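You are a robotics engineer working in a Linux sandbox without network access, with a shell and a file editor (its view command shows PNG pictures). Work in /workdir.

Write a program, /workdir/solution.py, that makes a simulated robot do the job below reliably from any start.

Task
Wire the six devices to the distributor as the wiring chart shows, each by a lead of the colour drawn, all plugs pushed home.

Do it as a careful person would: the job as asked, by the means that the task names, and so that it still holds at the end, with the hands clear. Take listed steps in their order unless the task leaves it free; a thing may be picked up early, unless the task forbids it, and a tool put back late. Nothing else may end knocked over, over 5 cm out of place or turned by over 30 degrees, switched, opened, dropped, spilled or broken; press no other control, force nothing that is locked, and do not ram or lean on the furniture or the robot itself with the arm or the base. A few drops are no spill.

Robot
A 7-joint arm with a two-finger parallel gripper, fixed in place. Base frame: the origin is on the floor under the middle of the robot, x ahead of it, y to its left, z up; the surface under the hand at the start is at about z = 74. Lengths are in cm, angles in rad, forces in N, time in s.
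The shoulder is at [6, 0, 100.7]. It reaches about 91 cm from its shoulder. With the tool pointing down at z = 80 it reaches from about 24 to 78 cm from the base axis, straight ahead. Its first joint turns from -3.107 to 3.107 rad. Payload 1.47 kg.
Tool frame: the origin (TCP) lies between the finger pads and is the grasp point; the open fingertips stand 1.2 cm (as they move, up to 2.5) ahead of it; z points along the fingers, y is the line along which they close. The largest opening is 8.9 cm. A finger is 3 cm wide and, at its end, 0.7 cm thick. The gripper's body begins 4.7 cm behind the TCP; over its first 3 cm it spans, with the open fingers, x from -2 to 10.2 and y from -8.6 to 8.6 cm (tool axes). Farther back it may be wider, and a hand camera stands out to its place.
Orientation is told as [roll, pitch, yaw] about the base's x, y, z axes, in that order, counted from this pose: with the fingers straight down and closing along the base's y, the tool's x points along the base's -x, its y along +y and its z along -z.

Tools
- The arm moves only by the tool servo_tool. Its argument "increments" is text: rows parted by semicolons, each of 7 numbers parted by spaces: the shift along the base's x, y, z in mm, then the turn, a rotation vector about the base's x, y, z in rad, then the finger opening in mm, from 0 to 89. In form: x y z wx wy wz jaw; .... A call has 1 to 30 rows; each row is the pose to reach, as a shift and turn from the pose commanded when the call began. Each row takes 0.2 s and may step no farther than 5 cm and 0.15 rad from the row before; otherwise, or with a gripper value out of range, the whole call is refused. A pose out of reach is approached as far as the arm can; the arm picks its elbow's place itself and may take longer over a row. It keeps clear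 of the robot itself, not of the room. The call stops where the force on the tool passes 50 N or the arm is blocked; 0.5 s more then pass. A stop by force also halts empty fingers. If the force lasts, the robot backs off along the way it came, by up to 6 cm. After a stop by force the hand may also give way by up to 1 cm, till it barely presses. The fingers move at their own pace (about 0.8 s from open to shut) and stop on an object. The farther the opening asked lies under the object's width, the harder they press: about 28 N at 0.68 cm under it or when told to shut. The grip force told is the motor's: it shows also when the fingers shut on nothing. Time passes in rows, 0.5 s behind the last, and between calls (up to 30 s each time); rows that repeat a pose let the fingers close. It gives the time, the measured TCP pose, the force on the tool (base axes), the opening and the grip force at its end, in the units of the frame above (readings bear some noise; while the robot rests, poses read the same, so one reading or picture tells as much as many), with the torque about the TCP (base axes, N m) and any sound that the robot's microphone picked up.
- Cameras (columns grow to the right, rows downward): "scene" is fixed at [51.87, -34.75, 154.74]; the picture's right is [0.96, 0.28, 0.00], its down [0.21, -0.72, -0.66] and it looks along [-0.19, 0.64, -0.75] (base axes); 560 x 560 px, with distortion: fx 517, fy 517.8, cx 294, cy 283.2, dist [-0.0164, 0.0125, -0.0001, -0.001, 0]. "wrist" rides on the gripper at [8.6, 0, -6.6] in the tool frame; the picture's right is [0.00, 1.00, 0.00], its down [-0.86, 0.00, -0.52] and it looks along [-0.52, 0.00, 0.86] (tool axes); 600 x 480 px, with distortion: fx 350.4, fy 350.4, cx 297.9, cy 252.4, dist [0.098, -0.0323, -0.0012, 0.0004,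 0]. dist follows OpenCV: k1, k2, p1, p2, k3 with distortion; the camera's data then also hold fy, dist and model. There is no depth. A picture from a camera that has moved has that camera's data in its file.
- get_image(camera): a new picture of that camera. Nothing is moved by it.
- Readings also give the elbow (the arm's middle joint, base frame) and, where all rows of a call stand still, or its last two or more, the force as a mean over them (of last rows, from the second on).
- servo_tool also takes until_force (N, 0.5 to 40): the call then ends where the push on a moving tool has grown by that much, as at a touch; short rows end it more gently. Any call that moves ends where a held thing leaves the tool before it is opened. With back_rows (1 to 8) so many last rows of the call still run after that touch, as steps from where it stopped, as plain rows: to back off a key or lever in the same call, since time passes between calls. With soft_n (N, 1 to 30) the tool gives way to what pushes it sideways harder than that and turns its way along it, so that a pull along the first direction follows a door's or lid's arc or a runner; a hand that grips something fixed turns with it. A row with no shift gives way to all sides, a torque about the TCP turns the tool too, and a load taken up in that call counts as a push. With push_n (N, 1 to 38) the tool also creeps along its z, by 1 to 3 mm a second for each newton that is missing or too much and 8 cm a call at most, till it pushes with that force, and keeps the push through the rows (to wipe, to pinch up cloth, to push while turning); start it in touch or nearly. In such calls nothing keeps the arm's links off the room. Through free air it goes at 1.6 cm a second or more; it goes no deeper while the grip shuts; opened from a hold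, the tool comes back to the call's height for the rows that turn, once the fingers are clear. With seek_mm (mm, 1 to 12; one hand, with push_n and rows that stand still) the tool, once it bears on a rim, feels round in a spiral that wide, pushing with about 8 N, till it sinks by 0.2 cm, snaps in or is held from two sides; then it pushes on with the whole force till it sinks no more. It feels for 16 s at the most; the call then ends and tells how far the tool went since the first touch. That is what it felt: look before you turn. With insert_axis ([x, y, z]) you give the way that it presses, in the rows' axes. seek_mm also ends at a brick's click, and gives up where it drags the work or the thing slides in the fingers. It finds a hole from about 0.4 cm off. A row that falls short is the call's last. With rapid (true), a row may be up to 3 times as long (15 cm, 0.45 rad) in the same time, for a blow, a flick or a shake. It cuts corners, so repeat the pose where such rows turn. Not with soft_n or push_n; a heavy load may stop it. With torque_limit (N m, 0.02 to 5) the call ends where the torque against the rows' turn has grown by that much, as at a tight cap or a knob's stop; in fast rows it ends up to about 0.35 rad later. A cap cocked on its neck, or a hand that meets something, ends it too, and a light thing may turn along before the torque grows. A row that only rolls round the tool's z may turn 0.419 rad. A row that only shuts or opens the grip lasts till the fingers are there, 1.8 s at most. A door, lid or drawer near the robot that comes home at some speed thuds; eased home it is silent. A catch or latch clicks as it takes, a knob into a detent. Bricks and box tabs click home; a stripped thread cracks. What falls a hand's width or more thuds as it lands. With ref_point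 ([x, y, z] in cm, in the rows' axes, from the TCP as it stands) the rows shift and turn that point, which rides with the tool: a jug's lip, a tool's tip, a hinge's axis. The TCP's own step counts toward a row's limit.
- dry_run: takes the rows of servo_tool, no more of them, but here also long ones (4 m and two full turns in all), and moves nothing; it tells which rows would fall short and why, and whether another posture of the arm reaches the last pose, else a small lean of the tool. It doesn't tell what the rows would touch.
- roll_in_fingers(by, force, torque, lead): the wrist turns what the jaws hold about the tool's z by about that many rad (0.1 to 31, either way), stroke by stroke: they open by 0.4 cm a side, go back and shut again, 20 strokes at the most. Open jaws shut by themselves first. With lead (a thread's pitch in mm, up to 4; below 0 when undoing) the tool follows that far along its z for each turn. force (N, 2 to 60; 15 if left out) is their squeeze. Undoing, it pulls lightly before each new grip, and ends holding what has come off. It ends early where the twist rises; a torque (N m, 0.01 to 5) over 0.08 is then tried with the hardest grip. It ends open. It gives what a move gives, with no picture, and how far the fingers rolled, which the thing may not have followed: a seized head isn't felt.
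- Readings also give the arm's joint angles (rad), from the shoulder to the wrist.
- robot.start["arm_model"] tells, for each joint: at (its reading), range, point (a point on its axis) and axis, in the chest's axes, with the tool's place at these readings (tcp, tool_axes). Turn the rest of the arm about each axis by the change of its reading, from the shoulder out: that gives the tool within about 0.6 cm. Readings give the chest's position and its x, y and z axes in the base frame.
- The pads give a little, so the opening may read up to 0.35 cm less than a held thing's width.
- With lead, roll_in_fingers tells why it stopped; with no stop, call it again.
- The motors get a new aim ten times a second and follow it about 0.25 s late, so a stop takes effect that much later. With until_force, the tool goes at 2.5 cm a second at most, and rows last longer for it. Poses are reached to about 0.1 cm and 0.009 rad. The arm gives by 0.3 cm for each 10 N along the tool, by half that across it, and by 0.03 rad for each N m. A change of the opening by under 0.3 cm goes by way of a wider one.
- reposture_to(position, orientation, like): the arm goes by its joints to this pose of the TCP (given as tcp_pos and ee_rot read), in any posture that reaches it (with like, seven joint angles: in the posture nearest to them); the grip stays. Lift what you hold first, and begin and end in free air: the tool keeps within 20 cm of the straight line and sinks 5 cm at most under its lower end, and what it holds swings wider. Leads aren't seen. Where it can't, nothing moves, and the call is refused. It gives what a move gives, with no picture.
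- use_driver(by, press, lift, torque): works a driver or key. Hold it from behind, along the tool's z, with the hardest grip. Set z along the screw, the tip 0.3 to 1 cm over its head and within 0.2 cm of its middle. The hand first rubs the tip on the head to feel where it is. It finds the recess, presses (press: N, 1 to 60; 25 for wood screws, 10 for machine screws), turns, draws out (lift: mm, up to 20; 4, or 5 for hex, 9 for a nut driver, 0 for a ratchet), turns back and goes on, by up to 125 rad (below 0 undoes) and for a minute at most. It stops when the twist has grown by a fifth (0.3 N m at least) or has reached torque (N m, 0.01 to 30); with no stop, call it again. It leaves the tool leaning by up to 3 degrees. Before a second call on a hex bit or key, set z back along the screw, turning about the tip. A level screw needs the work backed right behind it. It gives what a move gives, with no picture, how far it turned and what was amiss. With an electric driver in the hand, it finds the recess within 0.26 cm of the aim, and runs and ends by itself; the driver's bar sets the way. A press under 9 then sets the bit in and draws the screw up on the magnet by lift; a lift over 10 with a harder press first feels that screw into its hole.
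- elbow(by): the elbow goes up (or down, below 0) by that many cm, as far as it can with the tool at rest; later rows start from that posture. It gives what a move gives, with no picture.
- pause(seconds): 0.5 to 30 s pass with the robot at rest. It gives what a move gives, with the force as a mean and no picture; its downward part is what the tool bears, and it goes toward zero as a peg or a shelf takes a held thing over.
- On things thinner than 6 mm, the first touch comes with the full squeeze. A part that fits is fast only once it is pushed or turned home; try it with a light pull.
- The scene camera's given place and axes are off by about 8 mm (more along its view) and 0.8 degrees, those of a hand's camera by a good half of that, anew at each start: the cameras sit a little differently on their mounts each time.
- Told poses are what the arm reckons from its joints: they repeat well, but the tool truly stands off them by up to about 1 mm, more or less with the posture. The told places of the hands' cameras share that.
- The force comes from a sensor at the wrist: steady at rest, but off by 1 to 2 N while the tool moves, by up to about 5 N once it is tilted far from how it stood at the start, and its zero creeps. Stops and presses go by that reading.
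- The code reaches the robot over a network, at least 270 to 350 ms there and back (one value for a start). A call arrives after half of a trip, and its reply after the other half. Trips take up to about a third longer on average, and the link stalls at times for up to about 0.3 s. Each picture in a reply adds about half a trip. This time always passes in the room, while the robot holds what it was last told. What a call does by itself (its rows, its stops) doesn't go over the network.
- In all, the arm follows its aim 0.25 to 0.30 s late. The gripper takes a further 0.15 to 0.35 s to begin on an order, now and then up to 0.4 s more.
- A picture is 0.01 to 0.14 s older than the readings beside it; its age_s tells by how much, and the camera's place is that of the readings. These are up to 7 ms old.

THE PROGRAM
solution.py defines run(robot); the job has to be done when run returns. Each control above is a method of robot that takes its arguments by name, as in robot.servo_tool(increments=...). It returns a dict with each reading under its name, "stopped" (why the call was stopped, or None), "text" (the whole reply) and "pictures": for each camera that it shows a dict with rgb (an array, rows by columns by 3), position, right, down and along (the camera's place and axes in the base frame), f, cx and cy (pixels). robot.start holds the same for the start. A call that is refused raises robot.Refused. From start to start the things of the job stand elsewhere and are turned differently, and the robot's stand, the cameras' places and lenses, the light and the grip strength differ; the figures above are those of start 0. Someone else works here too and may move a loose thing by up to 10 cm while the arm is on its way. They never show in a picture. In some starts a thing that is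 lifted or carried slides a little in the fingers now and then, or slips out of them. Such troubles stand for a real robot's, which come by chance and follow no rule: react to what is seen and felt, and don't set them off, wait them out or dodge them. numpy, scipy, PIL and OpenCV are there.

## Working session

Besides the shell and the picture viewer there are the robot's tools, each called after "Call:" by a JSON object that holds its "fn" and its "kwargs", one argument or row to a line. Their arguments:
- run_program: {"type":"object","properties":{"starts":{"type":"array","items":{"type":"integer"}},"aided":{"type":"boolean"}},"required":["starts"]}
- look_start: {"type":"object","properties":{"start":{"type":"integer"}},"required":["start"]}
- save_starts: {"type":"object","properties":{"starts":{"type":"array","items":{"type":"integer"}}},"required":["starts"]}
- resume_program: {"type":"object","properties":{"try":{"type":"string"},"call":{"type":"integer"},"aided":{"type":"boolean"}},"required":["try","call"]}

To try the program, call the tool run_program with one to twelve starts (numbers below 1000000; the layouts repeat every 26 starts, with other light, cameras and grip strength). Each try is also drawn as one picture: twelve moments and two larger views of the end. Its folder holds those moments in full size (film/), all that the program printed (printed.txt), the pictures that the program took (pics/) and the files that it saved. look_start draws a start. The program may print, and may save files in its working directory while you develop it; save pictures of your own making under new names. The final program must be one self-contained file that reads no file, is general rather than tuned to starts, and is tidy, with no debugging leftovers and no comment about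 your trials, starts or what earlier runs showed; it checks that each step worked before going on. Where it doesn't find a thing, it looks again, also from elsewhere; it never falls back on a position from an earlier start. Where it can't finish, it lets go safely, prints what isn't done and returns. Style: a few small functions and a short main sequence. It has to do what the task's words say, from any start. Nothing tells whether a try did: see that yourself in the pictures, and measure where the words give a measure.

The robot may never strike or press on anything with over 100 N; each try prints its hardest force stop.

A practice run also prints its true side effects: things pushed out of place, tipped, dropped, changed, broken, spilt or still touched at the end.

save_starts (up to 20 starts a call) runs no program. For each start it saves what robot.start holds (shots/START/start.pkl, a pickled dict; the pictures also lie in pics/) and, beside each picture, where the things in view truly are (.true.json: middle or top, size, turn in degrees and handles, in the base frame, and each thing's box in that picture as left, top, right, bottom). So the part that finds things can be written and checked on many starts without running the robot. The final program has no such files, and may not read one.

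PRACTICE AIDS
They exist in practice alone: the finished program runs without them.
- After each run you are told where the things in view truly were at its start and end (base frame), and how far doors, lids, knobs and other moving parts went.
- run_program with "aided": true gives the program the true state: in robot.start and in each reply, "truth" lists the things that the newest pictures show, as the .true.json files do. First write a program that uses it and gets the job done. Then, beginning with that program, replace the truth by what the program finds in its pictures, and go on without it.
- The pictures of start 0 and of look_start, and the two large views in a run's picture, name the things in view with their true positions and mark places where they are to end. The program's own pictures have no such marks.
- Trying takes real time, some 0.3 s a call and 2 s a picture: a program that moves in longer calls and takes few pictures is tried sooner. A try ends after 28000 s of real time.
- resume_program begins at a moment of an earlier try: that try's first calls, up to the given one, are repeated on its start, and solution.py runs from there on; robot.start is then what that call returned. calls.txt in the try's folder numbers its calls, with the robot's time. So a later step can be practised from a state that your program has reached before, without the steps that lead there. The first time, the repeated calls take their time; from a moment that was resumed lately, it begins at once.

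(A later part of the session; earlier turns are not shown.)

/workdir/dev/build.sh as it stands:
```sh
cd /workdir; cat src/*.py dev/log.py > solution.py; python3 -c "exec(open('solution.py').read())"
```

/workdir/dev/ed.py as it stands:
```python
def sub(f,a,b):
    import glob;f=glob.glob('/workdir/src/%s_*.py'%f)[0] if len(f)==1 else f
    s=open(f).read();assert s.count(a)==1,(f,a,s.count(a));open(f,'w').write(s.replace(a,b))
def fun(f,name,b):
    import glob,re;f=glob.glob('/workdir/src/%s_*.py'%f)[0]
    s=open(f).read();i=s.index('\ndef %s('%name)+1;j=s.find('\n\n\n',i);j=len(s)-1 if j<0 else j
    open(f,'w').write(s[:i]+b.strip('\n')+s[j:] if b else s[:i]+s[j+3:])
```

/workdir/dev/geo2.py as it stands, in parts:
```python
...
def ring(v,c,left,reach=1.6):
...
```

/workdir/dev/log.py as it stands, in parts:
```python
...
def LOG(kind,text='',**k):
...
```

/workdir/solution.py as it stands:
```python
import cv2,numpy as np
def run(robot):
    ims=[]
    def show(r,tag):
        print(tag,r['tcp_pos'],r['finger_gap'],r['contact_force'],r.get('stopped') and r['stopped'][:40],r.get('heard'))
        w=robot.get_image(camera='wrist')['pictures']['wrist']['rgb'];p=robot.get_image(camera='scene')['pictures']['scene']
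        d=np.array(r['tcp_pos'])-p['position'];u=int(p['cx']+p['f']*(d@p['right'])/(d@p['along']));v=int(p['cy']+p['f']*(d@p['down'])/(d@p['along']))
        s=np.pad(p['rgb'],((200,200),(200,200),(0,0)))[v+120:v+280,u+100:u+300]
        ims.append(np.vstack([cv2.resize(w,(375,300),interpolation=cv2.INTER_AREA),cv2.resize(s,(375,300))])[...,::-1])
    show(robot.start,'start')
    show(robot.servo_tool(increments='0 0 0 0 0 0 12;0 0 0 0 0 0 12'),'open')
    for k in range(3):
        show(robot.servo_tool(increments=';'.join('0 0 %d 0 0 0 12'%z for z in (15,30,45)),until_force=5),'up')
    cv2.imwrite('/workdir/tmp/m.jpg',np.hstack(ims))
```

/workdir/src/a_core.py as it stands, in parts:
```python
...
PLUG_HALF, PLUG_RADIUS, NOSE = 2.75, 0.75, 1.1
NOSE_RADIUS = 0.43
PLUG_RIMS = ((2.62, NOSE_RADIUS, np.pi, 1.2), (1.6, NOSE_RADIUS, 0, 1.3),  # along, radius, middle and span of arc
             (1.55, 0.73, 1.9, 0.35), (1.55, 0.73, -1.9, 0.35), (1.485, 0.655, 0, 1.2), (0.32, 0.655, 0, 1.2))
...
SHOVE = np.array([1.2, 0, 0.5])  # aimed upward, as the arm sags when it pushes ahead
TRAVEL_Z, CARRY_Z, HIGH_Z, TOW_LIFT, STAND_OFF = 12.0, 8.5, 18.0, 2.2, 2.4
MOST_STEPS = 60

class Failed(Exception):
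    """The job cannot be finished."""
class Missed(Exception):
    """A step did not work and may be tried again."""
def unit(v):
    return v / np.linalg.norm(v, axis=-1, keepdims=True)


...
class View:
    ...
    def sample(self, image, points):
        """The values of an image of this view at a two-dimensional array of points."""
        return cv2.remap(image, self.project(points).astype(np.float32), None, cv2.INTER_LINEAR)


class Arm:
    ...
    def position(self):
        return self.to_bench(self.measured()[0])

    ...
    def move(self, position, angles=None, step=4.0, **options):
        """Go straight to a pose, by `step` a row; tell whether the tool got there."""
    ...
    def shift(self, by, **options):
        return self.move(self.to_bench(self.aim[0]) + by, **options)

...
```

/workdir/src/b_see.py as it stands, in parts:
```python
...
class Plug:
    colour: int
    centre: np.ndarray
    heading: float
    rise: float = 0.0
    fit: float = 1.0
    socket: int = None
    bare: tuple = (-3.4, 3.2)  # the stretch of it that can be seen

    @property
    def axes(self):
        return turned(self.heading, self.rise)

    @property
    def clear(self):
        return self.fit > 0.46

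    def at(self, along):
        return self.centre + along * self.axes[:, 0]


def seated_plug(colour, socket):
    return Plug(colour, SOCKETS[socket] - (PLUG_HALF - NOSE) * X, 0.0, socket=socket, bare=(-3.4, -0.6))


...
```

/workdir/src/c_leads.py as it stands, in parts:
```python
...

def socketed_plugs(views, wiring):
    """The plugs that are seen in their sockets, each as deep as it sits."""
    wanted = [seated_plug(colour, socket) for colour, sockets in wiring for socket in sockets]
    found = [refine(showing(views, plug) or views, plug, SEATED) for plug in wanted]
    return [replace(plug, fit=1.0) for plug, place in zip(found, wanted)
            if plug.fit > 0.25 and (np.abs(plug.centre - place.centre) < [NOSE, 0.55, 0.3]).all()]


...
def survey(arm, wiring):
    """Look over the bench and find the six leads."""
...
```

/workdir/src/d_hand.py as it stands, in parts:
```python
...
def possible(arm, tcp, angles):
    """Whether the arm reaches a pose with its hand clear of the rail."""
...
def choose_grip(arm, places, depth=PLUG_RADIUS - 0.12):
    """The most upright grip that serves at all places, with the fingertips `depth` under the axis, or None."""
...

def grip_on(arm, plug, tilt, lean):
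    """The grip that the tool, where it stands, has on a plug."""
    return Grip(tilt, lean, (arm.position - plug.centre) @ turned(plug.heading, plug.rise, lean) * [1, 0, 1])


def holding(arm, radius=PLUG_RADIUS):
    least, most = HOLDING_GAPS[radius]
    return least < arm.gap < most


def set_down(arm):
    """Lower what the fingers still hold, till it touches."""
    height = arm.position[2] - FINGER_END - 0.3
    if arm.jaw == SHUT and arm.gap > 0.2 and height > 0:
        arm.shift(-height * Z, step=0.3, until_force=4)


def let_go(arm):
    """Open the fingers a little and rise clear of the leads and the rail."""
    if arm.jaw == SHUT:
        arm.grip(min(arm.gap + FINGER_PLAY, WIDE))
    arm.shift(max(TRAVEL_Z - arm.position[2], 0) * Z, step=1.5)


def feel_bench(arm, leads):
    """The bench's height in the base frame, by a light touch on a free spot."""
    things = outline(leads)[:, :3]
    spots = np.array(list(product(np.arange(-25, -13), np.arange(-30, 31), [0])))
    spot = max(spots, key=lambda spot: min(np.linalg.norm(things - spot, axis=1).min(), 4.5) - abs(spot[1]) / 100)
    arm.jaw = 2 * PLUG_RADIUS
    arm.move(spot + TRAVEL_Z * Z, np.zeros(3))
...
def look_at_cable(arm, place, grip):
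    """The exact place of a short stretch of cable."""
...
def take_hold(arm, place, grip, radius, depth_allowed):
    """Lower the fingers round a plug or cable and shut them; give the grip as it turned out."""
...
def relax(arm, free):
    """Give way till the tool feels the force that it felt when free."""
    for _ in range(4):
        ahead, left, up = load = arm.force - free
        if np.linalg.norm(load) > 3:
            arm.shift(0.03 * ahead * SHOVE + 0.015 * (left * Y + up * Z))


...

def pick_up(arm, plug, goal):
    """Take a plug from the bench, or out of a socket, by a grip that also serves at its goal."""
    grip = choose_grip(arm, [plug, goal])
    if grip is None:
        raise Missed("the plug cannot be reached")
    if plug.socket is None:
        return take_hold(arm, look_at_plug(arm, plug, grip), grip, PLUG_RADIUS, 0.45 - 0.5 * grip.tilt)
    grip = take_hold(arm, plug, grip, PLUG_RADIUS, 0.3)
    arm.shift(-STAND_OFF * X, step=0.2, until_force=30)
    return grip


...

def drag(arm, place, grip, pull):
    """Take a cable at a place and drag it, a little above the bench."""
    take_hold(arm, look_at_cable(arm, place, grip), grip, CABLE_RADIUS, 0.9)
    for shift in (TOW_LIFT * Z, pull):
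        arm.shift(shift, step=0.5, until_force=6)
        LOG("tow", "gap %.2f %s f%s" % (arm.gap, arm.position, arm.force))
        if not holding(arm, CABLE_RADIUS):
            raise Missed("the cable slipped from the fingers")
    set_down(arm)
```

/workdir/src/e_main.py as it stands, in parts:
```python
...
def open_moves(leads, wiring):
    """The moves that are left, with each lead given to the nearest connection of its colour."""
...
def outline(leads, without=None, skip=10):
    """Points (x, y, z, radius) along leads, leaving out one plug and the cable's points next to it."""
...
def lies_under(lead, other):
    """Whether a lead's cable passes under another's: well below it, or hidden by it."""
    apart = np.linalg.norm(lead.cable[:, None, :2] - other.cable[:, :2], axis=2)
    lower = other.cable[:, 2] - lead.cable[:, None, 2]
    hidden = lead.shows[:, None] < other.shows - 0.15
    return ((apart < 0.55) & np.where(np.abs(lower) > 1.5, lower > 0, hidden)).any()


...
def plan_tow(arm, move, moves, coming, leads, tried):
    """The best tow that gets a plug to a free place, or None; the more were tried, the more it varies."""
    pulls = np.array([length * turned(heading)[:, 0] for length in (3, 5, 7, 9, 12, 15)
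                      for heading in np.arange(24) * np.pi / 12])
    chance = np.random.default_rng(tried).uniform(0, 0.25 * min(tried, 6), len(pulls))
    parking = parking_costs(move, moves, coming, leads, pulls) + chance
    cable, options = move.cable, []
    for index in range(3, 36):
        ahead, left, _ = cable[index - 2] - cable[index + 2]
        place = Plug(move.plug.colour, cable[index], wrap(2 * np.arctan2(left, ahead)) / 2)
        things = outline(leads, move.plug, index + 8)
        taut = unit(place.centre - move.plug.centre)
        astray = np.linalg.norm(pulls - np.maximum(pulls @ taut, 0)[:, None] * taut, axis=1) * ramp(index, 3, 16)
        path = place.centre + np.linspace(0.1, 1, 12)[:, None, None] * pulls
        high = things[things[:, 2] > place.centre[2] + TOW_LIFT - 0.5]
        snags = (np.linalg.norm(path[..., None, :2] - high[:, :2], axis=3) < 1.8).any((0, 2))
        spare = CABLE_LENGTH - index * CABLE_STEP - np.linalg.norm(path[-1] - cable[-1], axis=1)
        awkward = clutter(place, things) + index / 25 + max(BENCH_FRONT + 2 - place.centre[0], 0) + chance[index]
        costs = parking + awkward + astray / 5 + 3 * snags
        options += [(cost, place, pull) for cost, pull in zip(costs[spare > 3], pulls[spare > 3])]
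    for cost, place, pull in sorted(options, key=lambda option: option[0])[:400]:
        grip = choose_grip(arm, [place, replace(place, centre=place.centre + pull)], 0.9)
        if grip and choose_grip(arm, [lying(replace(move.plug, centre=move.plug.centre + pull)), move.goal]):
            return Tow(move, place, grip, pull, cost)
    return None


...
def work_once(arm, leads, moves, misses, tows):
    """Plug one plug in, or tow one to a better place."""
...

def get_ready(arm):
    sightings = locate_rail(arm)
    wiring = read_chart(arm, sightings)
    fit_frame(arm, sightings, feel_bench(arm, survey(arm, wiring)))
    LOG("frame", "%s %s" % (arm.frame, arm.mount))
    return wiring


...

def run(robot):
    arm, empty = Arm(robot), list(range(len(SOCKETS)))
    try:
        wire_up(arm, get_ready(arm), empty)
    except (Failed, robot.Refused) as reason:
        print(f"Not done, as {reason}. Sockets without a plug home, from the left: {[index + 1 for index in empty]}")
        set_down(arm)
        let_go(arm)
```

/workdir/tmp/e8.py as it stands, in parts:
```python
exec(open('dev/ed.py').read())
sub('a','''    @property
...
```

View /workdir/tmp/m.jpg

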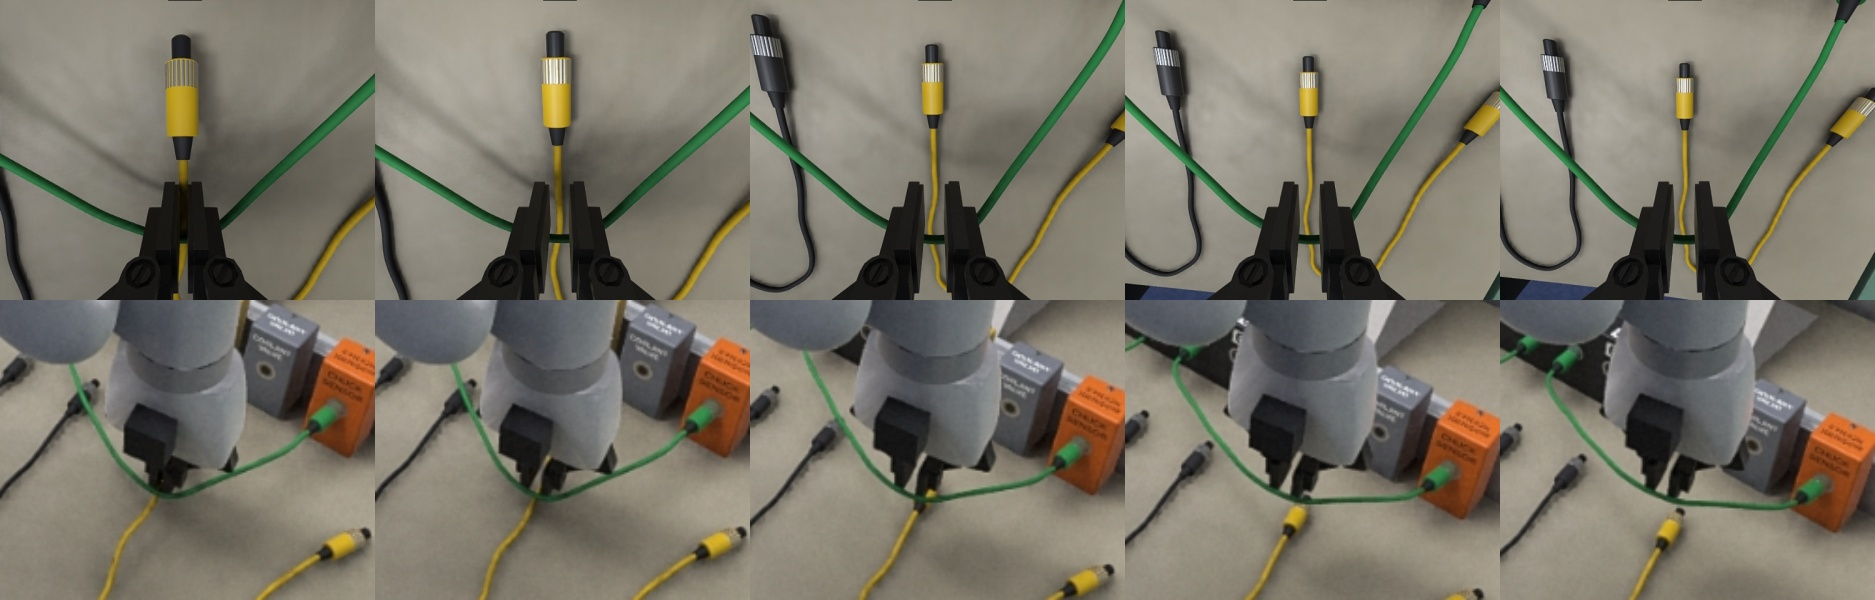

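```bash
cd /workdir && cat > tmp/e9.py <<'E'
exec(open('dev/ed.py').read())
sub('a','''NOSE_RADIUS = 0.43
''','''NOSE_RADIUS, RING_LENGTH = 0.43, 1.14
''')
sub('a','''TRAVEL_Z, CARRY_Z, HIGH_Z, TOW_LIFT, STAND_OFF = 12.0, 8.5, 18.0, 2.2, 2.4
''','''CARRY_Z, TRAVEL_Z, HIGH_Z, CLEAR_Z = 8.5, 12.0, 18.0, 20.0
TOW_LIFT, STAND_OFF = 2.2, 2.4
''')
sub('b','''  # the stretch of it that can be seen
''','''  # the stretch of it that can be seen
    short: float = 0.0  # how far it is short of home, if it is in a socket
''')
sub('c','''def socketed_plugs(''','''def shortfall(views, socket):
    """How far the plug in a socket is short of home, going by the rear edge of its ring."""
    view = min(views, key=lambda view: abs(view.position[1] - SOCKETS[socket, 1]))
    _, left, up = view.position - SOCKETS[socket]
    arc = np.arctan2(left, up) + np.linspace(-0.7, 0.7, 15)
    edge = SOCKETS[socket] - RING_LENGTH * X + 0.72 * np.c_[0 * arc, np.sin(arc), np.cos(arc)]
    shorts = np.arange(-0.35, 0.85, 0.01)
    shades = cv2.blur(view.sample(view.shades, edge - shorts[:, None, None] * X), (1, 11)).mean(1)
    return shorts[12:-12][np.linalg.norm(shades[24:] - shades[:-24], axis=1).argmax()]


def socketed_plugs(''')
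sub('c','''    return [replace(plug, fit=1.0) for plug, place in zip(found, wanted)
''','''    return [replace(plug, fit=1.0, short=shortfall(views, plug.socket)) for plug, place in zip(found, wanted)
''')
fun('d','let_go','''
def let_go(arm):
    """Open the fingers a little and rise clear of the leads, slackening any that hangs on them."""
    if arm.jaw == SHUT:
        arm.grip(min(arm.gap + FINGER_PLAY, WIDE))
    for _ in range(10):
        arm.shift(max(CLEAR_Z - arm.position[2], 0) * Z, step=1.5, until_force=5)
        if arm.position[2] > CLEAR_Z - 1.5:
            return
        LOG("HUNG", "%s f%s" % (arm.position, arm.force))
        if arm.position[0] < -8 and possible(arm, arm.position + 2.5 * X, arm.angles):
            arm.shift(2.5 * X, step=0.3, until_force=5)
''')
sub('d','''def pick_up(''','''def press_home(arm, plug):
    """Push a plug back home that its cable has tugged a little way out."""
    place = replace(plug, centre=seated_plug(plug.colour, plug.socket).at(-plug.short))
    take_hold(arm, place, grip_for(arm, [place]), PLUG_RADIUS, 0.3)
    free = arm.force
    arm.shift(SHOVE, step=0.12, until_force=22)
    LOG("PRESS", "%d short %.2f %s f%s free%s" % (plug.socket, plug.short, arm.position, arm.force, free))
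    relax(arm, free)


def pick_up(''')
sub('d','''    grip = choose_grip(arm, [plug, goal])
    if grip is None:
        raise Missed("the plug cannot be reached")
''','''    grip = grip_for(arm, [plug, goal])
''')
sub('d','''def grip_on(''','''def grip_for(arm, places):
    grip = choose_grip(arm, places)
    if grip is None:
        raise Missed("the plug cannot be reached")
    return grip


def grip_on(''')
fun('d','drag','''
def drag(arm, place, grip, pull):
    """Take a cable at a place and drag it, a little above the bench; ease off if it is held up."""
    take_hold(arm, look_at_cable(arm, place, grip), grip, CABLE_RADIUS, 0.9)
    arm.shift(TOW_LIFT * Z, step=0.5, until_force=6)
    start = arm.position
    if not arm.shift(pull, step=0.5, until_force=6):
        LOG("SNAG", "%s f%s" % (arm.position - start, arm.force))
        arm.shift(-unit(pull) * min(np.linalg.norm(arm.position - start), 2), step=0.5, until_force=6)
    LOG("tow", "gap %.2f %s f%s" % (arm.gap, arm.position, arm.force))
    if not holding(arm, CABLE_RADIUS):
        raise Missed("the cable slipped from the fingers")
    set_down(arm)
''')
sub('e','''        high = things[things[:, 2] > place.centre[2] + TOW_LIFT - 0.5]
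        snags = (np.linalg.norm(path[..., None, :2] - high[:, :2], axis=3) < 1.8).any((0, 2))
''','''        barriers = np.vstack([things[things[:, 2] > place.centre[2] + TOW_LIFT - 0.5], laid])
        snags = (np.linalg.norm(path[..., None, :2] - barriers[:, :2], axis=3) < 1.8).any((0, 2))
''')
sub('e','''    cable, options = move.cable, []
''','''    laid = outline([lead for lead in leads if lead.finished and lies_under(move.lead, lead)])
    cable, options = move.cable, []
''')
sub('e','''def get_ready(''','''def short_plugs(leads, presses):
    """The plugs that stand out of their sockets; one that has been pressed is given a little more leeway."""
    return [end for lead in leads for end in lead.ends if end.short > min(0.065 + 0.03 * presses[end.socket], 0.15)]


def get_ready(''')
fun('e','wire_up','''
def wire_up(arm, wiring, undone):
    """Look and work by turns till all plugs are seen home; keep the list of undone sockets up to date."""
    misses, tows, presses = Counter(), Counter(), Counter()
    for step in range(MOST_STEPS + 1):
        leads = survey(arm, wiring)
        moves, short = open_moves(leads, wiring), short_plugs(leads, presses)
        undone[:] = sorted({plug.socket for plug in [move.goal for move in moves] + short})
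        LOG("short", str(np.array([end.short for end in sorted((end for lead in leads for end in lead.ends if end.socket is not None), key=lambda end: end.socket)])))
        if not undone:
            return
        if step == MOST_STEPS:
            raise Failed("the leads could not be sorted out")
        try:
            if moves:
                work_once(arm, leads, moves, misses, tows)
            else:
                plug = min(short, key=lambda plug: presses[plug.socket])
                presses[plug.socket] += 1
                press_home(arm, plug)
        except Missed as reason:
            LOG("MISSED", str(reason))
            print(f"Looking again: {reason}.")
            set_down(arm)
        let_go(arm)
''')
fun('e','run','''
def run(robot):
    arm, undone = Arm(robot), list(range(len(SOCKETS)))
    try:
        wire_up(arm, get_ready(arm), undone)
    except (Failed, robot.Refused) as reason:
        print(f"Not done, as {reason}. Sockets with no plug home, from the left: {[index + 1 for index in undone]}")
        set_down(arm)
        let_go(arm)
''')
sub('a','MOST_STEPS = 60','MOST_STEPS = 70')
E
python3 tmp/e9.py; sh dev/build.sh; cat dev/index.py; python3 dev/index.py '013_start106'; grep survey runs/013_start106/log.txt | tail -1; cat > dev/exp.py <<'E'
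MOST_STEPS=8; wire_up(arm,WIRING,[]); print('\n'.join(t[:120] for t in _T if 'survey' not in t and 'down' not in t))
E
```

```text
import pickle,glob,sys
I=[]
for pat in sys.argv[1:]:
    for f in glob.glob('/workdir/runs/%s/log.pkl'%pat): I+=[(e['joints'],e['state']) for e in pickle.load(open(f,'rb')) if e['kind']=='survey']
pickle.dump(I,open('/workdir/tmp/resume.pkl','wb'))
1041 survey  #26 doubt [ 8.  5.  8.  7. 11. 13.] minfit 1.00
```

Call:
{"fn": "resume_program", "kwargs": {
  "try": "013_start106",
  "call": 1041
}}

```text
start 106: the program ran to its end; ended at 2398 s after 147 calls; force stops 1, the hardest at 52 N; side effects: none; picture: runs/017_start106/film.png
truly, at the start (base frame, cm): yellow lead middle [23.2, 41.3, 74.4]; yellow plug middle [30.4, 51.4, 74.7], turned -51.0 degrees; yellow plug middle [34.3, 47.7, 74.7], turned -47.0 degrees; green lead middle [18.1, 43.3, 74.7]; green plug middle [17.5, 56.8, 74.7], turned -10.0 degrees; green plug middle [23.6, 53.9, 74.8], turned -5.0 degrees; black lead middle [43.1, 17.4, 74.5]; black plug middle [55.0, 23.1, 74.7], turned -78.0 degrees; black plug middle [55.6, 15.4, 74.7], turned -83.0 degrees; yellow lead middle [66.4, -0.6, 74.3]; yellow plug middle [70.5, 11.6, 74.7], turned -35.0 degrees; yellow plug middle [76.7, 7.2, 74.7], turned -35.0 degrees; black lead middle [25.0, 37.4, 74.4]; black plug middle [31.2, 48.3, 74.7], turned -50.0 degrees; black plug middle [37.1, 43.2, 74.7], turned -50.0 degrees; green lead middle [40.8, 21.9, 74.3]
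truly, at the end (base frame, cm): yellow lead middle [26.6, 46.3, 77.5]; yellow plug middle [23.6, 63.2, 79.0], turned -45.0 degrees; yellow plug middle [43.0, 43.9, 79.0], turned -45.0 degrees; green lead middle [31.9, 41.4, 77.4]; green plug middle [28.6, 58.3, 79.0], turned -45.0 degrees; green plug middle [49.2, 37.6, 79.0], turned -45.0 degrees; black lead middle [52.9, 17.5, 76.4]; black plug middle [55.5, 31.4, 79.0], turned -45.0 degrees; black plug middle [66.8, 20.1, 79.0], turned -45.0 degrees; yellow lead middle [46.2, 25.2, 76.7]; yellow plug middle [46.1, 40.7, 79.0], turned -45.0 degrees; yellow plug middle [61.8, 25.1, 79.0], turned -45.0 degrees; black lead middle [27.4, 42.6, 77.3]; black plug middle [39.9, 47.0, 78.9], turned 137.0 degrees; black plug middle [33.5, 53.3, 79.0], turned 136.0 degrees; green lead middle [54.9, 17.7, 77.2]
  16    short [ 0.16  0.34  0.05  0.15  0.27  0.01  0.02 -0.01  0.   -0.01  0.   -0.02]
  22    shut gap 1.49 [ 0.   -0.08 -0.07] f[-0.57 -1.27  1.1 ]
  23    PRESS 0 short 0.16 [-2.23 33.93  6.96] f[-1.91 -2.05  1.4 ] free[-0.57 -1.27  1.1 ]
  40    short [ 0.03  0.36  0.05  0.15  0.28  0.02  0.04  0.    0.02  0.03 -0.03 -0.05]
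  46    shut gap 1.49 [ 0.02 -0.11 -0.01] f[ 0.85 -1.27  1.1 ]
  47    PRESS 4 short 0.28 [-2.22  6.53  7.06] f[-17.82  -0.85   4.6 ] free[ 0.85 -1.27  1.1 ]
  67    short [ 0.06  0.36  0.05  0.15  0.04  0.02  0.05  0.02  0.02  0.03  0.   -0.01]
  73    shut gap 1.49 [-0.02 -0.1   0.  ] f[-0.14 -0.28  1.5 ]
  74    PRESS 1 short 0.36 [-2.27 26.94  7.04] f[-16.48  -4.74   3.4 ] free[-0.14 -0.28  1.5 ]
  97    short [ 0.02  0.06  0.08  0.18  0.02  0.01  0.04  0.    0.02  0.02 -0.02 -0.04]
 103    shut gap 1.49 [ 0.   -0.08 -0.04] f[ 1.41 -1.13  1.6 ]
 104    PRESS 2 short 0.08 [-2.28 19.93  6.99] f[-1.77 -1.91  2.1 ] free[ 1.41 -1.13  1.6 ]
 122    short [ 0.04  0.05  0.06  0.17  0.03  0.01  0.04 -0.01  0.01  0.01  0.01 -0.01]
 128    shut gap 1.49 [ 0.01 -0.06 -0.04] f[-0.35 -1.34  1.9 ]
 129    PRESS 3 short 0.17 [-2.27 10.96  7.05] f[-0.42  0.    1.6 ] free[-0.35 -1.34  1.9 ]
 147    short [ 0.05  0.06  0.07  0.07  0.03  0.03  0.04  0.01  0.03  0.04  0.   -0.01]
{'PRESS': 5} {} t 2398 192
```

```bash
cd /workdir && sh dev/build.sh; rm -rf tmp/src_018; cp -r src tmp/src_018
```

```text
(no output)
```

Call:
{"fn": "run_program", "kwargs": {
  "starts": [140,141,142,143,144,145,146,147,148,149,150,151]
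}}

```text
start 140: the program ran to its end; ended at 1749 s after 805 calls; force stops 0; side effects: none; picture: runs/018_start140/film.png
truly, at the start (base frame, cm): yellow lead middle [40.8, 24.4, 74.4]; yellow plug middle [53.4, 25.9, 74.7], turned -100.0 degrees; yellow plug middle [52.1, 18.4, 74.7], turned -100.0 degrees; green lead middle [28.1, 23.8, 74.3]; green plug middle [36.6, 33.5, 74.7], turned -58.0 degrees; green plug middle [40.6, 27.1, 74.7], turned -58.0 degrees; black lead middle [33.3, -21.8, 74.3]; black plug middle [46.0, -19.3, 74.7], turned -96.0 degrees; black plug middle [45.1, -26.9, 74.7], turned -96.0 degrees; yellow lead middle [41.0, -37.6, 74.3]; yellow plug middle [53.8, -36.2, 74.7], turned -101.0 degrees; yellow plug middle [52.4, -43.6, 74.7], turned -101.0 degrees; black lead middle [34.9, 1.8, 74.3]; black plug middle [45.8, 8.8, 74.7], turned -75.0 degrees; black plug middle [47.8, 1.5, 74.7], turned -75.0 degrees; green lead middle [40.0, -8.5, 74.3]
truly, at the end (base frame, cm): yellow lead middle [46.3, 19.3, 77.4]; yellow plug middle [56.4, 33.0, 79.0], turned -90.0 degrees; yellow plug middle [56.4, 5.6, 79.0], turned -90.0 degrees; green lead middle [46.7, 11.4, 77.9]; green plug middle [56.4, 26.0, 79.0], turned -90.0 degrees; green plug middle [56.4, -3.2, 79.0], turned -90.0 degrees; black lead middle [44.8, -19.5, 76.7]; black plug middle [56.4, -12.0, 79.0], turned -90.0 degrees; black plug middle [56.5, -28.0, 79.0], turned -90.0 degrees; yellow lead middle [45.5, -10.6, 76.9]; yellow plug middle [56.4, 1.2, 79.0], turned -90.0 degrees; yellow plug middle [56.4, -21.0, 79.0], turned -90.0 degrees; black lead middle [44.4, 14.7, 76.6]; black plug middle [56.4, 19.0, 79.0], turned -90.0 degrees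; black plug middle [56.4, 10.0, 79.0], turned -90.0 degrees; green lead middle [46.4, -20.8, 77.3]
{'TOW': 6, 'MOVE': 12} {'snap': 12} t 1748 1967

start 141: the program ran to its end; ended at 2208 s after 1028 calls; force stops 0; side effects: none; picture: runs/018_start141/film.png
truly, at the start (base frame, cm): yellow lead middle [10.5, 31.6, 74.2]; yellow plug middle [20.2, 40.1, 74.8], turned -65.0 degrees; yellow plug middle [23.4, 33.1, 74.7], turned -66.0 degrees; green lead middle [0.9, 51.9, 74.3]; green plug middle [8.2, 62.5, 74.7], turned -52.0 degrees; green plug middle [12.9, 56.5, 74.7], turned -52.0 degrees; black lead middle [36.2, 13.3, 74.3]; black plug middle [45.5, 22.3, 74.7], turned -63.0 degrees; black plug middle [48.9, 15.5, 74.7], turned -63.0 degrees; yellow lead middle [53.3, 6.1, 74.3]; yellow plug middle [58.9, 17.7, 74.7], turned -43.0 degrees; yellow plug middle [64.5, 12.6, 74.7], turned -43.0 degrees; black lead middle [19.1, 40.8, 74.3]; black plug middle [26.9, 51.2, 74.7], turned -54.0 degrees; black plug middle [31.3, 45.0, 74.7], turned -54.0 degrees; green lead middle [31.4, 30.5, 74.3]
truly, at the end (base frame, cm): yellow lead middle [22.7, 49.9, 77.0]; yellow plug middle [20.1, 66.8, 79.0], turned -45.0 degrees; yellow plug middle [39.5, 47.4, 79.0], turned -45.0 degrees; green lead middle [28.7, 44.7, 76.9]; green plug middle [25.1, 61.8, 79.0], turned -44.0 degrees; green plug middle [45.7, 41.2, 79.0], turned -45.0 degrees; black lead middle [49.3, 21.1, 76.5]; black plug middle [51.9, 35.0, 79.0], turned -45.0 degrees; black plug middle [63.2, 23.7, 79.0], turned -45.0 degrees; yellow lead middle [42.6, 28.7, 76.7]; yellow plug middle [42.6, 44.3, 78.9], turned -45.0 degrees; yellow plug middle [58.3, 28.6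, 79.0], turned -45.0 degrees; black lead middle [25.9, 44.7, 76.6]; black plug middle [30.0, 56.9, 79.0], turned -45.0 degrees; black plug middle [36.4, 50.5, 78.9], turned -45.0 degrees; green lead middle [51.3, 21.2, 77.4]
{'TOW': 11, 'MOVE': 12, 'SEEK': 1, 'PRESS': 2} {'snap': 12} t 2207 2341

start 142: the program ran to its end; ended at 1737 s after 797 calls; force stops 0; side effects: none; picture: runs/018_start142/film.png
truly, at the start (base frame, cm): yellow lead middle [25.9, 23.9, 74.2]; yellow plug middle [29.3, 36.3, 74.7], turned -32.0 degrees; yellow plug middle [35.6, 32.3, 74.7], turned -32.0 degrees; green lead middle [17.0, 45.3, 74.3]; green plug middle [27.5, 52.7, 74.7], turned -72.0 degrees; green plug middle [29.9, 45.5, 74.7], turned -72.0 degrees; black lead middle [44.5, 8.2, 74.3]; black plug middle [46.4, 21.1, 74.8], turned -24.0 degrees; black plug middle [53.1, 17.7, 74.7], turned -26.0 degrees; yellow lead middle [63.6, 8.5, 74.3]; yellow plug middle [74.3, 15.7, 74.7], turned -73.0 degrees; yellow plug middle [76.5, 8.5, 74.7], turned -73.0 degrees; black lead middle [45.8, 23.6, 74.4]; black plug middle [49.4, 35.1, 74.7], turned -40.0 degrees; black plug middle [57.0, 31.8, 74.7], turned -38.0 degrees; green lead middle [45.7, 20.7, 74.3]
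truly, at the end (base frame, cm): yellow lead middle [33.5, 46.5, 76.6]; green lead middle [39.3, 41.3, 76.8]; black lead middle [59.8, 17.7, 76.7]; black plug middle [62.5, 31.4, 79.0], turned -45.0 degrees; black plug middle [73.8, 20.1, 79.0], turned -45.0 degrees; yellow lead middle [53.4, 25.2, 76.4]; yellow plug middle [68.9, 25.1, 79.0], turned -45.0 degrees; black lead middle [36.0, 41.1, 76.6]; green lead middle [61.8, 18.6, 76.6]; green plug middle [78.8, 15.2, 79.0], turned -45.0 degrees
{'TOW': 6, 'MOVE': 12} {'snap': 12} t 1736 1972

start 143: the program ran to its end; ended at 1913 s after 846 calls; force stops 0; side effects: none; picture: runs/018_start143/film.png
truly, at the start (base frame, cm): yellow lead middle [34.2, 24.3, 74.3]; yellow plug middle [45.7, 30.3, 74.7], turned -80.0 degrees; yellow plug middle [47.1, 22.8, 74.7], turned -80.0 degrees; green lead middle [24.1, 30.5, 74.1]; green plug middle [36.7, 32.9, 74.7], turned -96.0 degrees; green plug middle [36.1, 25.2, 74.8], turned -100.0 degrees; black lead middle [30.1, -15.7, 74.3]; black plug middle [42.5, -12.1, 74.7], turned -91.0 degrees; black plug middle [42.4, -19.7, 74.7], turned -91.0 degrees; yellow lead middle [31.4, -30.3, 74.3]; yellow plug middle [44.1, -27.8, 74.7], turned -96.0 degrees; yellow plug middle [43.3, -35.4, 74.7], turned -96.0 degrees; black lead middle [40.3, 5.2, 74.3]; black plug middle [50.3, 13.5, 74.7], turned -67.0 degrees; black plug middle [53.2, 6.4, 74.7], turned -68.0 degrees; green lead middle [33.5, -0.2, 74.5]
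truly, at the end (base frame, cm): yellow lead middle [46.3, 24.1, 77.4]; yellow plug middle [56.4, 38.0, 79.0], turned -90.0 degrees; yellow plug middle [56.4, 10.6, 79.0], turned -90.0 degrees; green lead middle [46.7, 16.4, 77.6]; green plug middle [56.4, 1.8, 79.0], turned -90.0 degrees; black lead middle [44.8, -15.1, 76.5]; black plug middle [56.4, -7.0, 79.0], turned -90.0 degrees; black plug middle [56.5, -23.0, 79.0], turned -90.0 degrees; yellow lead middle [45.5, -4.9, 76.8]; yellow plug middle [56.4, 6.2, 79.0], turned -90.0 degrees; yellow plug middle [56.5, -16.0, 79.0], turned -90.0 degrees; black lead middle [44.4, 19.8, 76.6]; black plug middle [56.4, 15.0, 79.1], turned -91.0 degrees; green lead middle [46.4, -16.3, 77.2]; green plug middle [56.5, -30.0, 79.0], turned -90.0 degrees
{'TOW': 7, 'MOVE': 12} {'snap': 12} t 1913 2149

start 144: the program ran to its end; ended at 1502 s after 676 calls; force stops 0; side effects: none; picture: runs/018_start144/film.png
truly, at the start (base frame, cm): yellow lead middle [22.9, 38.1, 74.3]; yellow plug middle [25.1, 50.8, 74.7], turned -25.0 degrees; yellow plug middle [31.8, 47.4, 74.7], turned -32.0 degrees; green lead middle [2.3, 38.8, 74.1]; green plug middle [8.0, 50.4, 74.7], turned -44.0 degrees; green plug middle [13.6, 45.2, 74.7], turned -44.0 degrees; black lead middle [48.9, 15.8, 74.3]; black plug middle [55.2, 27.0, 74.7], turned -47.0 degrees; black plug middle [60.4, 21.5, 74.7], turned -47.0 degrees; yellow lead middle [60.4, -8.8, 74.3]; yellow plug middle [59.2, 4.1, 74.7], turned -12.0 degrees; yellow plug middle [66.7, 2.5, 74.7], turned -12.0 degrees; black lead middle [25.1, 24.3, 74.3]; black plug middle [31.8, 34.5, 74.7], turned -49.0 degrees; black plug middle [36.2, 31.3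, 74.7], turned -45.0 degrees; green lead middle [36.5, 17.7, 74.3]
truly, at the end (base frame, cm): yellow lead middle [26.3, 46.6, 76.7]; yellow plug middle [23.6, 63.2, 79.0], turned -45.0 degrees; green lead middle [32.0, 41.2, 77.5]; green plug middle [28.6, 58.3, 79.0], turned -45.0 degrees; black lead middle [52.8, 17.7, 76.4]; yellow lead middle [46.1, 25.1, 77.1]; black lead middle [28.1, 41.8, 76.6]; black plug middle [33.5, 53.4, 79.0], turned -45.0 degrees; black plug middle [39.9, 47.0, 79.0], turned -45.0 degrees; green lead middle [54.9, 17.7, 77.2]; rusty stepped blank middle [-12.3, 73.0, 76.9], turned 45.0 degrees; flanged shaft middle [-8.9, 78.3, 76.6], turned 45.0 degrees; dark round blank middle [-4.4, 82.6, 76.8], turned 45.0 degrees; bright round blank middle [-17.5, 69.4, 76.7], turned 45.0 degrees; notched board middle [-8.8, 78.2, 74.9], turned 45.0 degrees; rusty stepped blank middle [0.8, 86.1, 76.9], turned 45.0 degrees
{'MOVE': 12, 'TOW': 2} {'snap': 12} t 1501 1745

start 145: the program ran to its end; ended at 2415 s after 1105 calls; force stops 0; side effects: none; picture: runs/018_start145/film.png
truly, at the start (base frame, cm): yellow lead middle [15.5, 43.0, 74.3]; yellow plug middle [25.6, 50.4, 74.7], turned -70.0 degrees; yellow plug middle [28.2, 44.6, 74.7], turned -65.0 degrees; green lead middle [21.4, 48.4, 74.4]; green plug middle [26.6, 60.3, 74.7], turned -38.0 degrees; green plug middle [32.3, 55.3, 74.7], turned -40.0 degrees; black lead middle [51.7, 19.4, 74.3]; black plug middle [60.8, 28.6, 74.7], turned -65.0 degrees; black plug middle [64.3, 21.8, 74.7], turned -62.0 degrees; yellow lead middle [71.9, 3.9, 74.3]; yellow plug middle [73.1, 16.8, 74.7], turned -23.0 degrees; yellow plug middle [80.1, 13.8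, 74.7], turned -23.0 degrees; black lead middle [32.7, 24.3, 74.4]; black plug middle [41.0, 34.3, 74.7], turned -57.0 degrees; black plug middle [45.1, 27.7, 74.8], turned -57.0 degrees; green lead middle [44.5, 25.4, 74.3]
truly, at the end (base frame, cm): yellow lead middle [29.9, 50.1, 76.6]; yellow plug middle [27.2, 66.8, 79.0], turned -45.0 degrees; yellow plug middle [46.5, 47.4, 79.0], turned -45.0 degrees; green lead middle [35.6, 44.6, 77.7]; green plug middle [32.1, 61.8, 79.1], turned -44.0 degrees; green plug middle [52.8, 41.2, 79.0], turned -45.0 degrees; black lead middle [56.7, 20.7, 76.5]; black plug middle [59.1, 34.9, 79.0], turned -42.0 degrees; black plug middle [70.3, 23.7, 79.0], turned -45.0 degrees; yellow lead middle [50.6, 28.1, 76.4]; yellow plug middle [49.7, 44.3, 79.0], turned -45.0 degrees; yellow plug middle [65.4, 28.6, 78.9], turned -45.0 degrees; black lead middle [31.8, 45.1, 76.6]; black plug middle [37.1, 56.9, 79.0], turned -45.0 degrees; black plug middle [43.4, 50.5, 79.0], turned -45.0 degrees; green lead middle [58.4, 21.2, 77.3]
Looking again: something lies in the fingers' way.
Looking again: the lead was held up on the way.
{'MOVE': 14, 'MISSED': 2, 'TOW': 12, 'PRESS': 2} {'snap': 12} t 2414 2624

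start 146: the program ran to its end; ended at 2262 s after 1057 calls; force stops 0; side effects: none; picture: runs/018_start146/film.png
truly, at the start (base frame, cm): yellow lead middle [12.3, 42.7, 74.3]; yellow plug middle [22.3, 50.8, 74.7], turned -68.0 degrees; yellow plug middle [25.2, 43.8, 74.7], turned -68.0 degrees; green lead middle [7.1, 51.0, 74.3]; green plug middle [13.7, 62.1, 74.7], turned -48.0 degrees; green plug middle [18.8, 56.5, 74.7], turned -48.0 degrees; black lead middle [44.4, 2.5, 74.3]; black plug middle [43.8, 15.4, 74.7], turned -14.0 degrees; black plug middle [51.1, 13.5, 74.7], turned -16.0 degrees; yellow lead middle [51.2, 6.1, 74.5]; yellow plug middle [62.0, 13.2, 74.7], turned -73.0 degrees; yellow plug middle [64.1, 5.9, 74.7], turned -74.0 degrees; black lead middle [27.9, 33.2, 74.3]; black plug middle [37.7, 41.7, 74.7], turned -66.0 degrees; black plug middle [40.7, 34.8, 74.7], turned -66.0 degrees; green lead middle [39.5, 24.2, 74.3]
truly, at the end (base frame, cm): yellow lead middle [26.2, 46.4, 77.4]; yellow plug middle [23.7, 63.2, 79.0], turned -45.0 degrees; yellow plug middle [43.0, 43.9, 79.0], turned -45.0 degrees; green lead middle [32.1, 41.1, 77.4]; green plug middle [28.6, 58.3, 79.0], turned -45.0 degrees; green plug middle [49.2, 37.7, 79.0], turned -46.0 degrees; black lead middle [53.1, 17.3, 76.5]; black plug middle [55.5, 31.4, 79.0], turned -45.0 degrees; black plug middle [66.8, 20.1, 79.0], turned -45.0 degrees; yellow lead middle [46.3, 25.0, 77.1]; yellow plug middle [46.1, 40.8, 79.0], turned -45.0 degrees; yellow plug middle [61.8, 25.1, 79.0], turned -45.0 degrees; black lead middle [28.1, 41.9, 76.5]; black plug middle [33.6, 53.3, 79.0], turned -45.0 degrees; black plug middle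 [39.9, 47.0, 79.0], turned -45.0 degrees; green lead middle [55.0, 17.9, 76.6]
{'TOW': 13, 'MOVE': 12} {'snap': 12} t 2261 2437

start 147: the program ran to its end; ended at 2146 s after 972 calls; force stops 0; side effects: none; picture: runs/018_start147/film.png
truly, at the start (base frame, cm): yellow lead middle [15.5, 48.2, 74.3]; yellow plug middle [26.0, 55.6, 74.7], turned -72.0 degrees; yellow plug middle [28.4, 48.4, 74.7], turned -72.0 degrees; green lead middle [4.2, 63.0, 74.3]; green plug middle [13.7, 71.8, 74.7], turned -64.0 degrees; green plug middle [17.0, 65.0, 74.7], turned -64.0 degrees; black lead middle [44.7, 17.0, 74.5]; black plug middle [50.1, 29.1, 74.7], turned -42.0 degrees; black plug middle [55.3, 23.7, 74.7], turned -38.0 degrees; yellow lead middle [51.7, 11.8, 74.5]; yellow plug middle [60.9, 20.8, 74.7], turned -61.0 degrees; yellow plug middle [64.4, 14.1, 74.7], turned -63.0 degrees; black lead middle [29.7, 38.9, 74.3]; black plug middle [38.2, 48.6, 74.7], turned -58.0 degrees; black plug middle [42.2, 42.2, 74.7], turned -58.0 degrees; green lead middle [39.5, 28.1, 74.3]
truly, at the end (base frame, cm): yellow lead middle [26.1, 53.5, 77.5]; yellow plug middle [23.7, 70.3, 79.0], turned -45.0 degrees; yellow plug middle [43.0, 50.9, 79.0], turned -44.0 degrees; green lead middle [32.2, 48.1, 77.7]; green plug middle [28.6, 65.3, 79.1], turned -44.0 degrees; green plug middle [49.2, 44.7, 79.0], turned -46.0 degrees; black lead middle [52.7, 24.8, 76.4]; black plug middle [55.5, 38.5, 79.0], turned -45.0 degrees; black plug middle [66.8, 27.2, 79.0], turned -45.0 degrees; yellow lead middle [46.6, 32.1, 77.8]; yellow plug middle [46.1, 47.8, 79.0], turned 135.0 degrees; yellow plug middle [61.8, 32.1, 79.0], turned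 -45.0 degrees; black lead middle [28.4, 48.6, 76.5]; black plug middle [33.5, 60.4, 79.0], turned -45.0 degrees; black plug middle [39.9, 54.1, 79.0], turned -45.0 degrees; green lead middle [54.9, 24.8, 77.3]
Looking again: the plug slipped from the fingers.
Looking again: the plug did not go in.
{'TOW': 9, 'MOVE': 14, 'MISSED': 2} {'snap': 12} t 2146 2310

start 148: the program ran to its end; ended at 1694 s after 766 calls; force stops 0; side effects: none; picture: runs/018_start148/film.png
truly, at the start (base frame, cm): yellow lead middle [28.2, 39.2, 74.4]; yellow plug middle [27.2, 52.1, 74.7], turned -12.0 degrees; yellow plug middle [34.6, 50.5, 74.7], turned -12.0 degrees; green lead middle [7.1, 56.5, 74.3]; green plug middle [16.6, 65.3, 74.7], turned -65.0 degrees; green plug middle [19.9, 58.4, 74.7], turned -65.0 degrees; black lead middle [48.6, 22.0, 74.3]; black plug middle [60.1, 28.0, 74.7], turned -80.0 degrees; black plug middle [61.4, 20.5, 74.7], turned -80.0 degrees; yellow lead middle [47.4, 1.0, 74.1]; yellow plug middle [50.9, 13.4, 74.7], turned -33.0 degrees; yellow plug middle [57.2, 9.3, 74.7], turned -33.0 degrees; black lead middle [30.3, 30.8, 74.5]; black plug middle [37.3, 41.8, 74.8], turned -53.0 degrees; black plug middle [43.2, 34.2, 74.8], turned -58.0 degrees; green lead middle [41.2, 31.0, 74.3]
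truly, at the end (base frame, cm): yellow plug middle [27.2, 66.8, 79.0], turned -45.0 degrees; yellow plug middle [46.5, 47.4, 79.0], turned -45.0 degrees; green plug middle [32.1, 61.8, 79.0], turned -45.0 degrees; black lead middle [56.5, 21.1, 76.5]; black plug middle [59.0, 35.0, 79.0], turned -45.0 degrees; black plug middle [70.3, 23.7, 79.0], turned -45.0 degrees; yellow lead middle [49.7, 28.7, 76.9]; yellow plug middle [65.4, 28.6, 79.0], turned -45.0 degrees; black lead middle [31.7, 45.6, 76.1]; black plug middle [37.1, 56.8, 79.1], turned -44.0 degrees; black plug middle [43.4, 50.5, 79.0], turned -45.0 degrees; green lead middle [58.4, 21.3, 77.3]; green plug middle [75.3, 18.7, 79.0], turned -45.0 degrees
Looking again: the plug did not go in.
Looking again: the plug slipped from the fingers.
{'TOW': 3, 'MOVE': 14, 'MISSED': 2} {'snap': 12, 'thud': 1} t 1693 2033

start 149: the program ran to its end; ended at 1754 s after 836 calls; force stops 0; side effects: none; picture: runs/018_start149/film.png
truly, at the start (base frame, cm): yellow lead middle [14.7, 38.3, 74.3]; yellow plug middle [21.5, 49.2, 74.7], turned -49.0 degrees; yellow plug middle [26.5, 43.5, 74.7], turned -49.0 degrees; green lead middle [5.9, 55.3, 74.3]; green plug middle [11.6, 66.9, 74.7], turned -44.0 degrees; green plug middle [17.1, 61.6, 74.7], turned -44.0 degrees; black lead middle [41.7, 17.3, 74.3]; black plug middle [47.7, 28.3, 74.7], turned -43.0 degrees; black plug middle [52.6, 24.4, 74.7], turned -43.0 degrees; yellow lead middle [56.0, 10.8, 74.3]; yellow plug middle [60.7, 22.9, 74.7], turned -38.0 degrees; yellow plug middle [66.7, 18.1, 74.7], turned -38.0 degrees; black lead middle [25.7, 45.8, 74.4]; black plug middle [27.5, 59.0, 74.7], turned -31.0 degrees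; black plug middle [34.0, 55.1, 74.7], turned -31.0 degrees; green lead middle [38.5, 28.8, 74.3]
truly, at the end (base frame, cm): yellow lead middle [22.7, 56.9, 77.4]; yellow plug middle [20.1, 73.8, 79.1], turned -44.0 degrees; yellow plug middle [39.5, 54.5, 79.0], turned -45.0 degrees; green lead middle [28.5, 51.7, 77.4]; green plug middle [25.1, 68.9, 79.0], turned -45.0 degrees; green plug middle [45.7, 48.3, 79.0], turned -45.0 degrees; black lead middle [48.9, 28.5, 76.6]; black plug middle [51.9, 42.0, 79.0], turned -45.0 degrees; black plug middle [63.2, 30.7, 79.0], turned -45.0 degrees; yellow lead middle [43.3, 35.2, 76.8]; yellow plug middle [42.6, 51.3, 79.0], turned -44.0 degrees; yellow plug middle [58.3, 35.7, 79.0], turned -45.0 degrees; black lead middle [25.8, 51.4, 76.5]; black plug middle [30.0, 63.9, 79.1], turned -45.0 degrees; black plug middle [36.4, 57.6, 79.1], turned -46.0 degrees; green lead middle [51.0, 28.7, 77.3]
Looking again: the plug slipped from the fingers.
{'TOW': 6, 'MOVE': 13, 'MISSED': 1} {'snap': 12, 'thud': 1} t 1754 2001

start 150: the program ran to its end; ended at 2191 s after 980 calls; force stops 0; side effects: none; picture: runs/018_start150/film.png
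truly, at the start (base frame, cm): yellow lead middle [27.0, 33.5, 74.4]; yellow plug middle [26.8, 46.4, 74.7], turned -12.0 degrees; yellow plug middle [33.9, 44.3, 74.7], turned -18.0 degrees; green lead middle [10.4, 52.0, 74.3]; green plug middle [16.6, 63.3, 74.7], turned -46.0 degrees; green plug middle [21.9, 57.8, 74.7], turned -46.0 degrees; black lead middle [47.9, 9.9, 74.3]; black plug middle [57.9, 18.2, 74.7], turned -70.0 degrees; black plug middle [60.6, 11.1, 74.7], turned -68.0 degrees; yellow lead middle [65.7, -6.2, 74.3]; yellow plug middle [65.5, 6.7, 74.7], turned -16.0 degrees; yellow plug middle [72.8, 4.6, 74.7], turned -16.0 degrees; black lead middle [30.0, 25.6, 74.4]; black plug middle [37.8, 34.5, 74.8], turned -64.0 degrees; black plug middle [42.9, 29.9, 74.7], turned -58.0 degrees; green lead middle [42.9, 18.2, 74.3]
truly, at the end (base frame, cm): yellow lead middle [29.7, 42.8, 77.4]; yellow plug middle [27.2, 59.7, 79.0], turned -45.0 degrees; yellow plug middle [46.6, 40.3, 79.0], turned -45.0 degrees; green lead middle [35.5, 37.6, 77.8]; green plug middle [32.1, 54.8, 79.0], turned -45.0 degrees; green plug middle [52.8, 34.1, 79.0], turned -45.0 degrees; black lead middle [56.5, 14.0, 76.5]; black plug middle [59.0, 27.9, 79.0], turned -45.0 degrees; black plug middle [70.3, 16.6, 79.0], turned -45.0 degrees; yellow lead middle [50.9, 20.7, 77.1]; yellow plug middle [49.7, 37.2, 79.0], turned -45.0 degrees; yellow plug middle [65.3, 21.5, 79.0], turned -45.0 degrees; black lead middle [31.6, 38.3, 76.5]; black plug middle [37.1, 49.8, 79.0], turned -45.0 degrees; black plug middle [43.4, 43.4, 79.0], turned -45.0 degrees; green lead middle [58.5, 14.1, 77.3]
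Looking again: the plug did not go in.
Looking again: the lead was held up on the way.
{'TOW': 8, 'MOVE': 14, 'MISSED': 2, 'HUNG': 1, 'PRESS': 1} {'snap': 12} t 2191 2288

start 151: the program ran to its end; ended at 1773 s after 846 calls; force stops 0; side effects: none; picture: runs/018_start151/film.png
truly, at the start (base frame, cm): yellow lead middle [35.6, 18.8, 74.4]; yellow plug middle [45.0, 28.4, 74.7], turned -58.0 degrees; yellow plug middle [47.6, 21.4, 74.8], turned -55.0 degrees; green lead middle [36.3, 46.2, 74.3]; green plug middle [49.2, 46.7, 74.7], turned -105.0 degrees; green plug middle [47.2, 39.3, 74.7], turned -105.0 degrees; black lead middle [34.7, -21.9, 74.5]; black plug middle [43.5, -12.5, 74.7], turned -56.0 degrees; black plug middle [47.2, -18.9, 74.7], turned -61.0 degrees; yellow lead middle [36.7, -30.3, 74.4]; yellow plug middle [48.9, -26.7, 74.7], turned -90.0 degrees; yellow plug middle [49.1, -34.3, 74.7], turned -90.0 degrees; black lead middle [36.1, 15.5, 74.5]; black plug middle [50.1, 15.6, 74.7], turned -99.0 degrees; black plug middle [45.7, 8.5, 74.7], turned -104.0 degrees; green lead middle [39.5, 1.8, 74.3]
truly, at the end (base frame, cm): yellow lead middle [46.6, 24.3, 76.6]; yellow plug middle [56.4, 38.0, 79.0], turned -90.0 degrees; yellow plug middle [56.4, 10.6, 79.0], turned -90.0 degrees; green lead middle [46.7, 16.5, 77.6]; green plug middle [56.4, 31.0, 79.0], turned -90.0 degrees; green plug middle [56.4, 1.8, 79.0], turned -91.0 degrees; black lead middle [44.8, -15.0, 76.4]; black plug middle [56.4, -7.0, 79.0], turned -90.0 degrees; black plug middle [56.5, -23.0, 79.0], turned -90.0 degrees; yellow lead middle [45.9, -5.0, 78.5]; yellow plug middle [56.4, 6.2, 79.0], turned 91.0 degrees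; yellow plug middle [56.5, -16.0, 79.0], turned 90.0 degrees; black lead middle [44.4, 19.6, 76.6]; black plug middle [56.4, 24.0, 79.0], turned -90.0 degrees; black plug middle [56.4, 15.0, 79.0], turned -90.0 degrees; green lead middle [46.3, -16.3, 77.3]
{'MOVE': 12, 'TOW': 7} {'snap': 12} t 1772 2002
```

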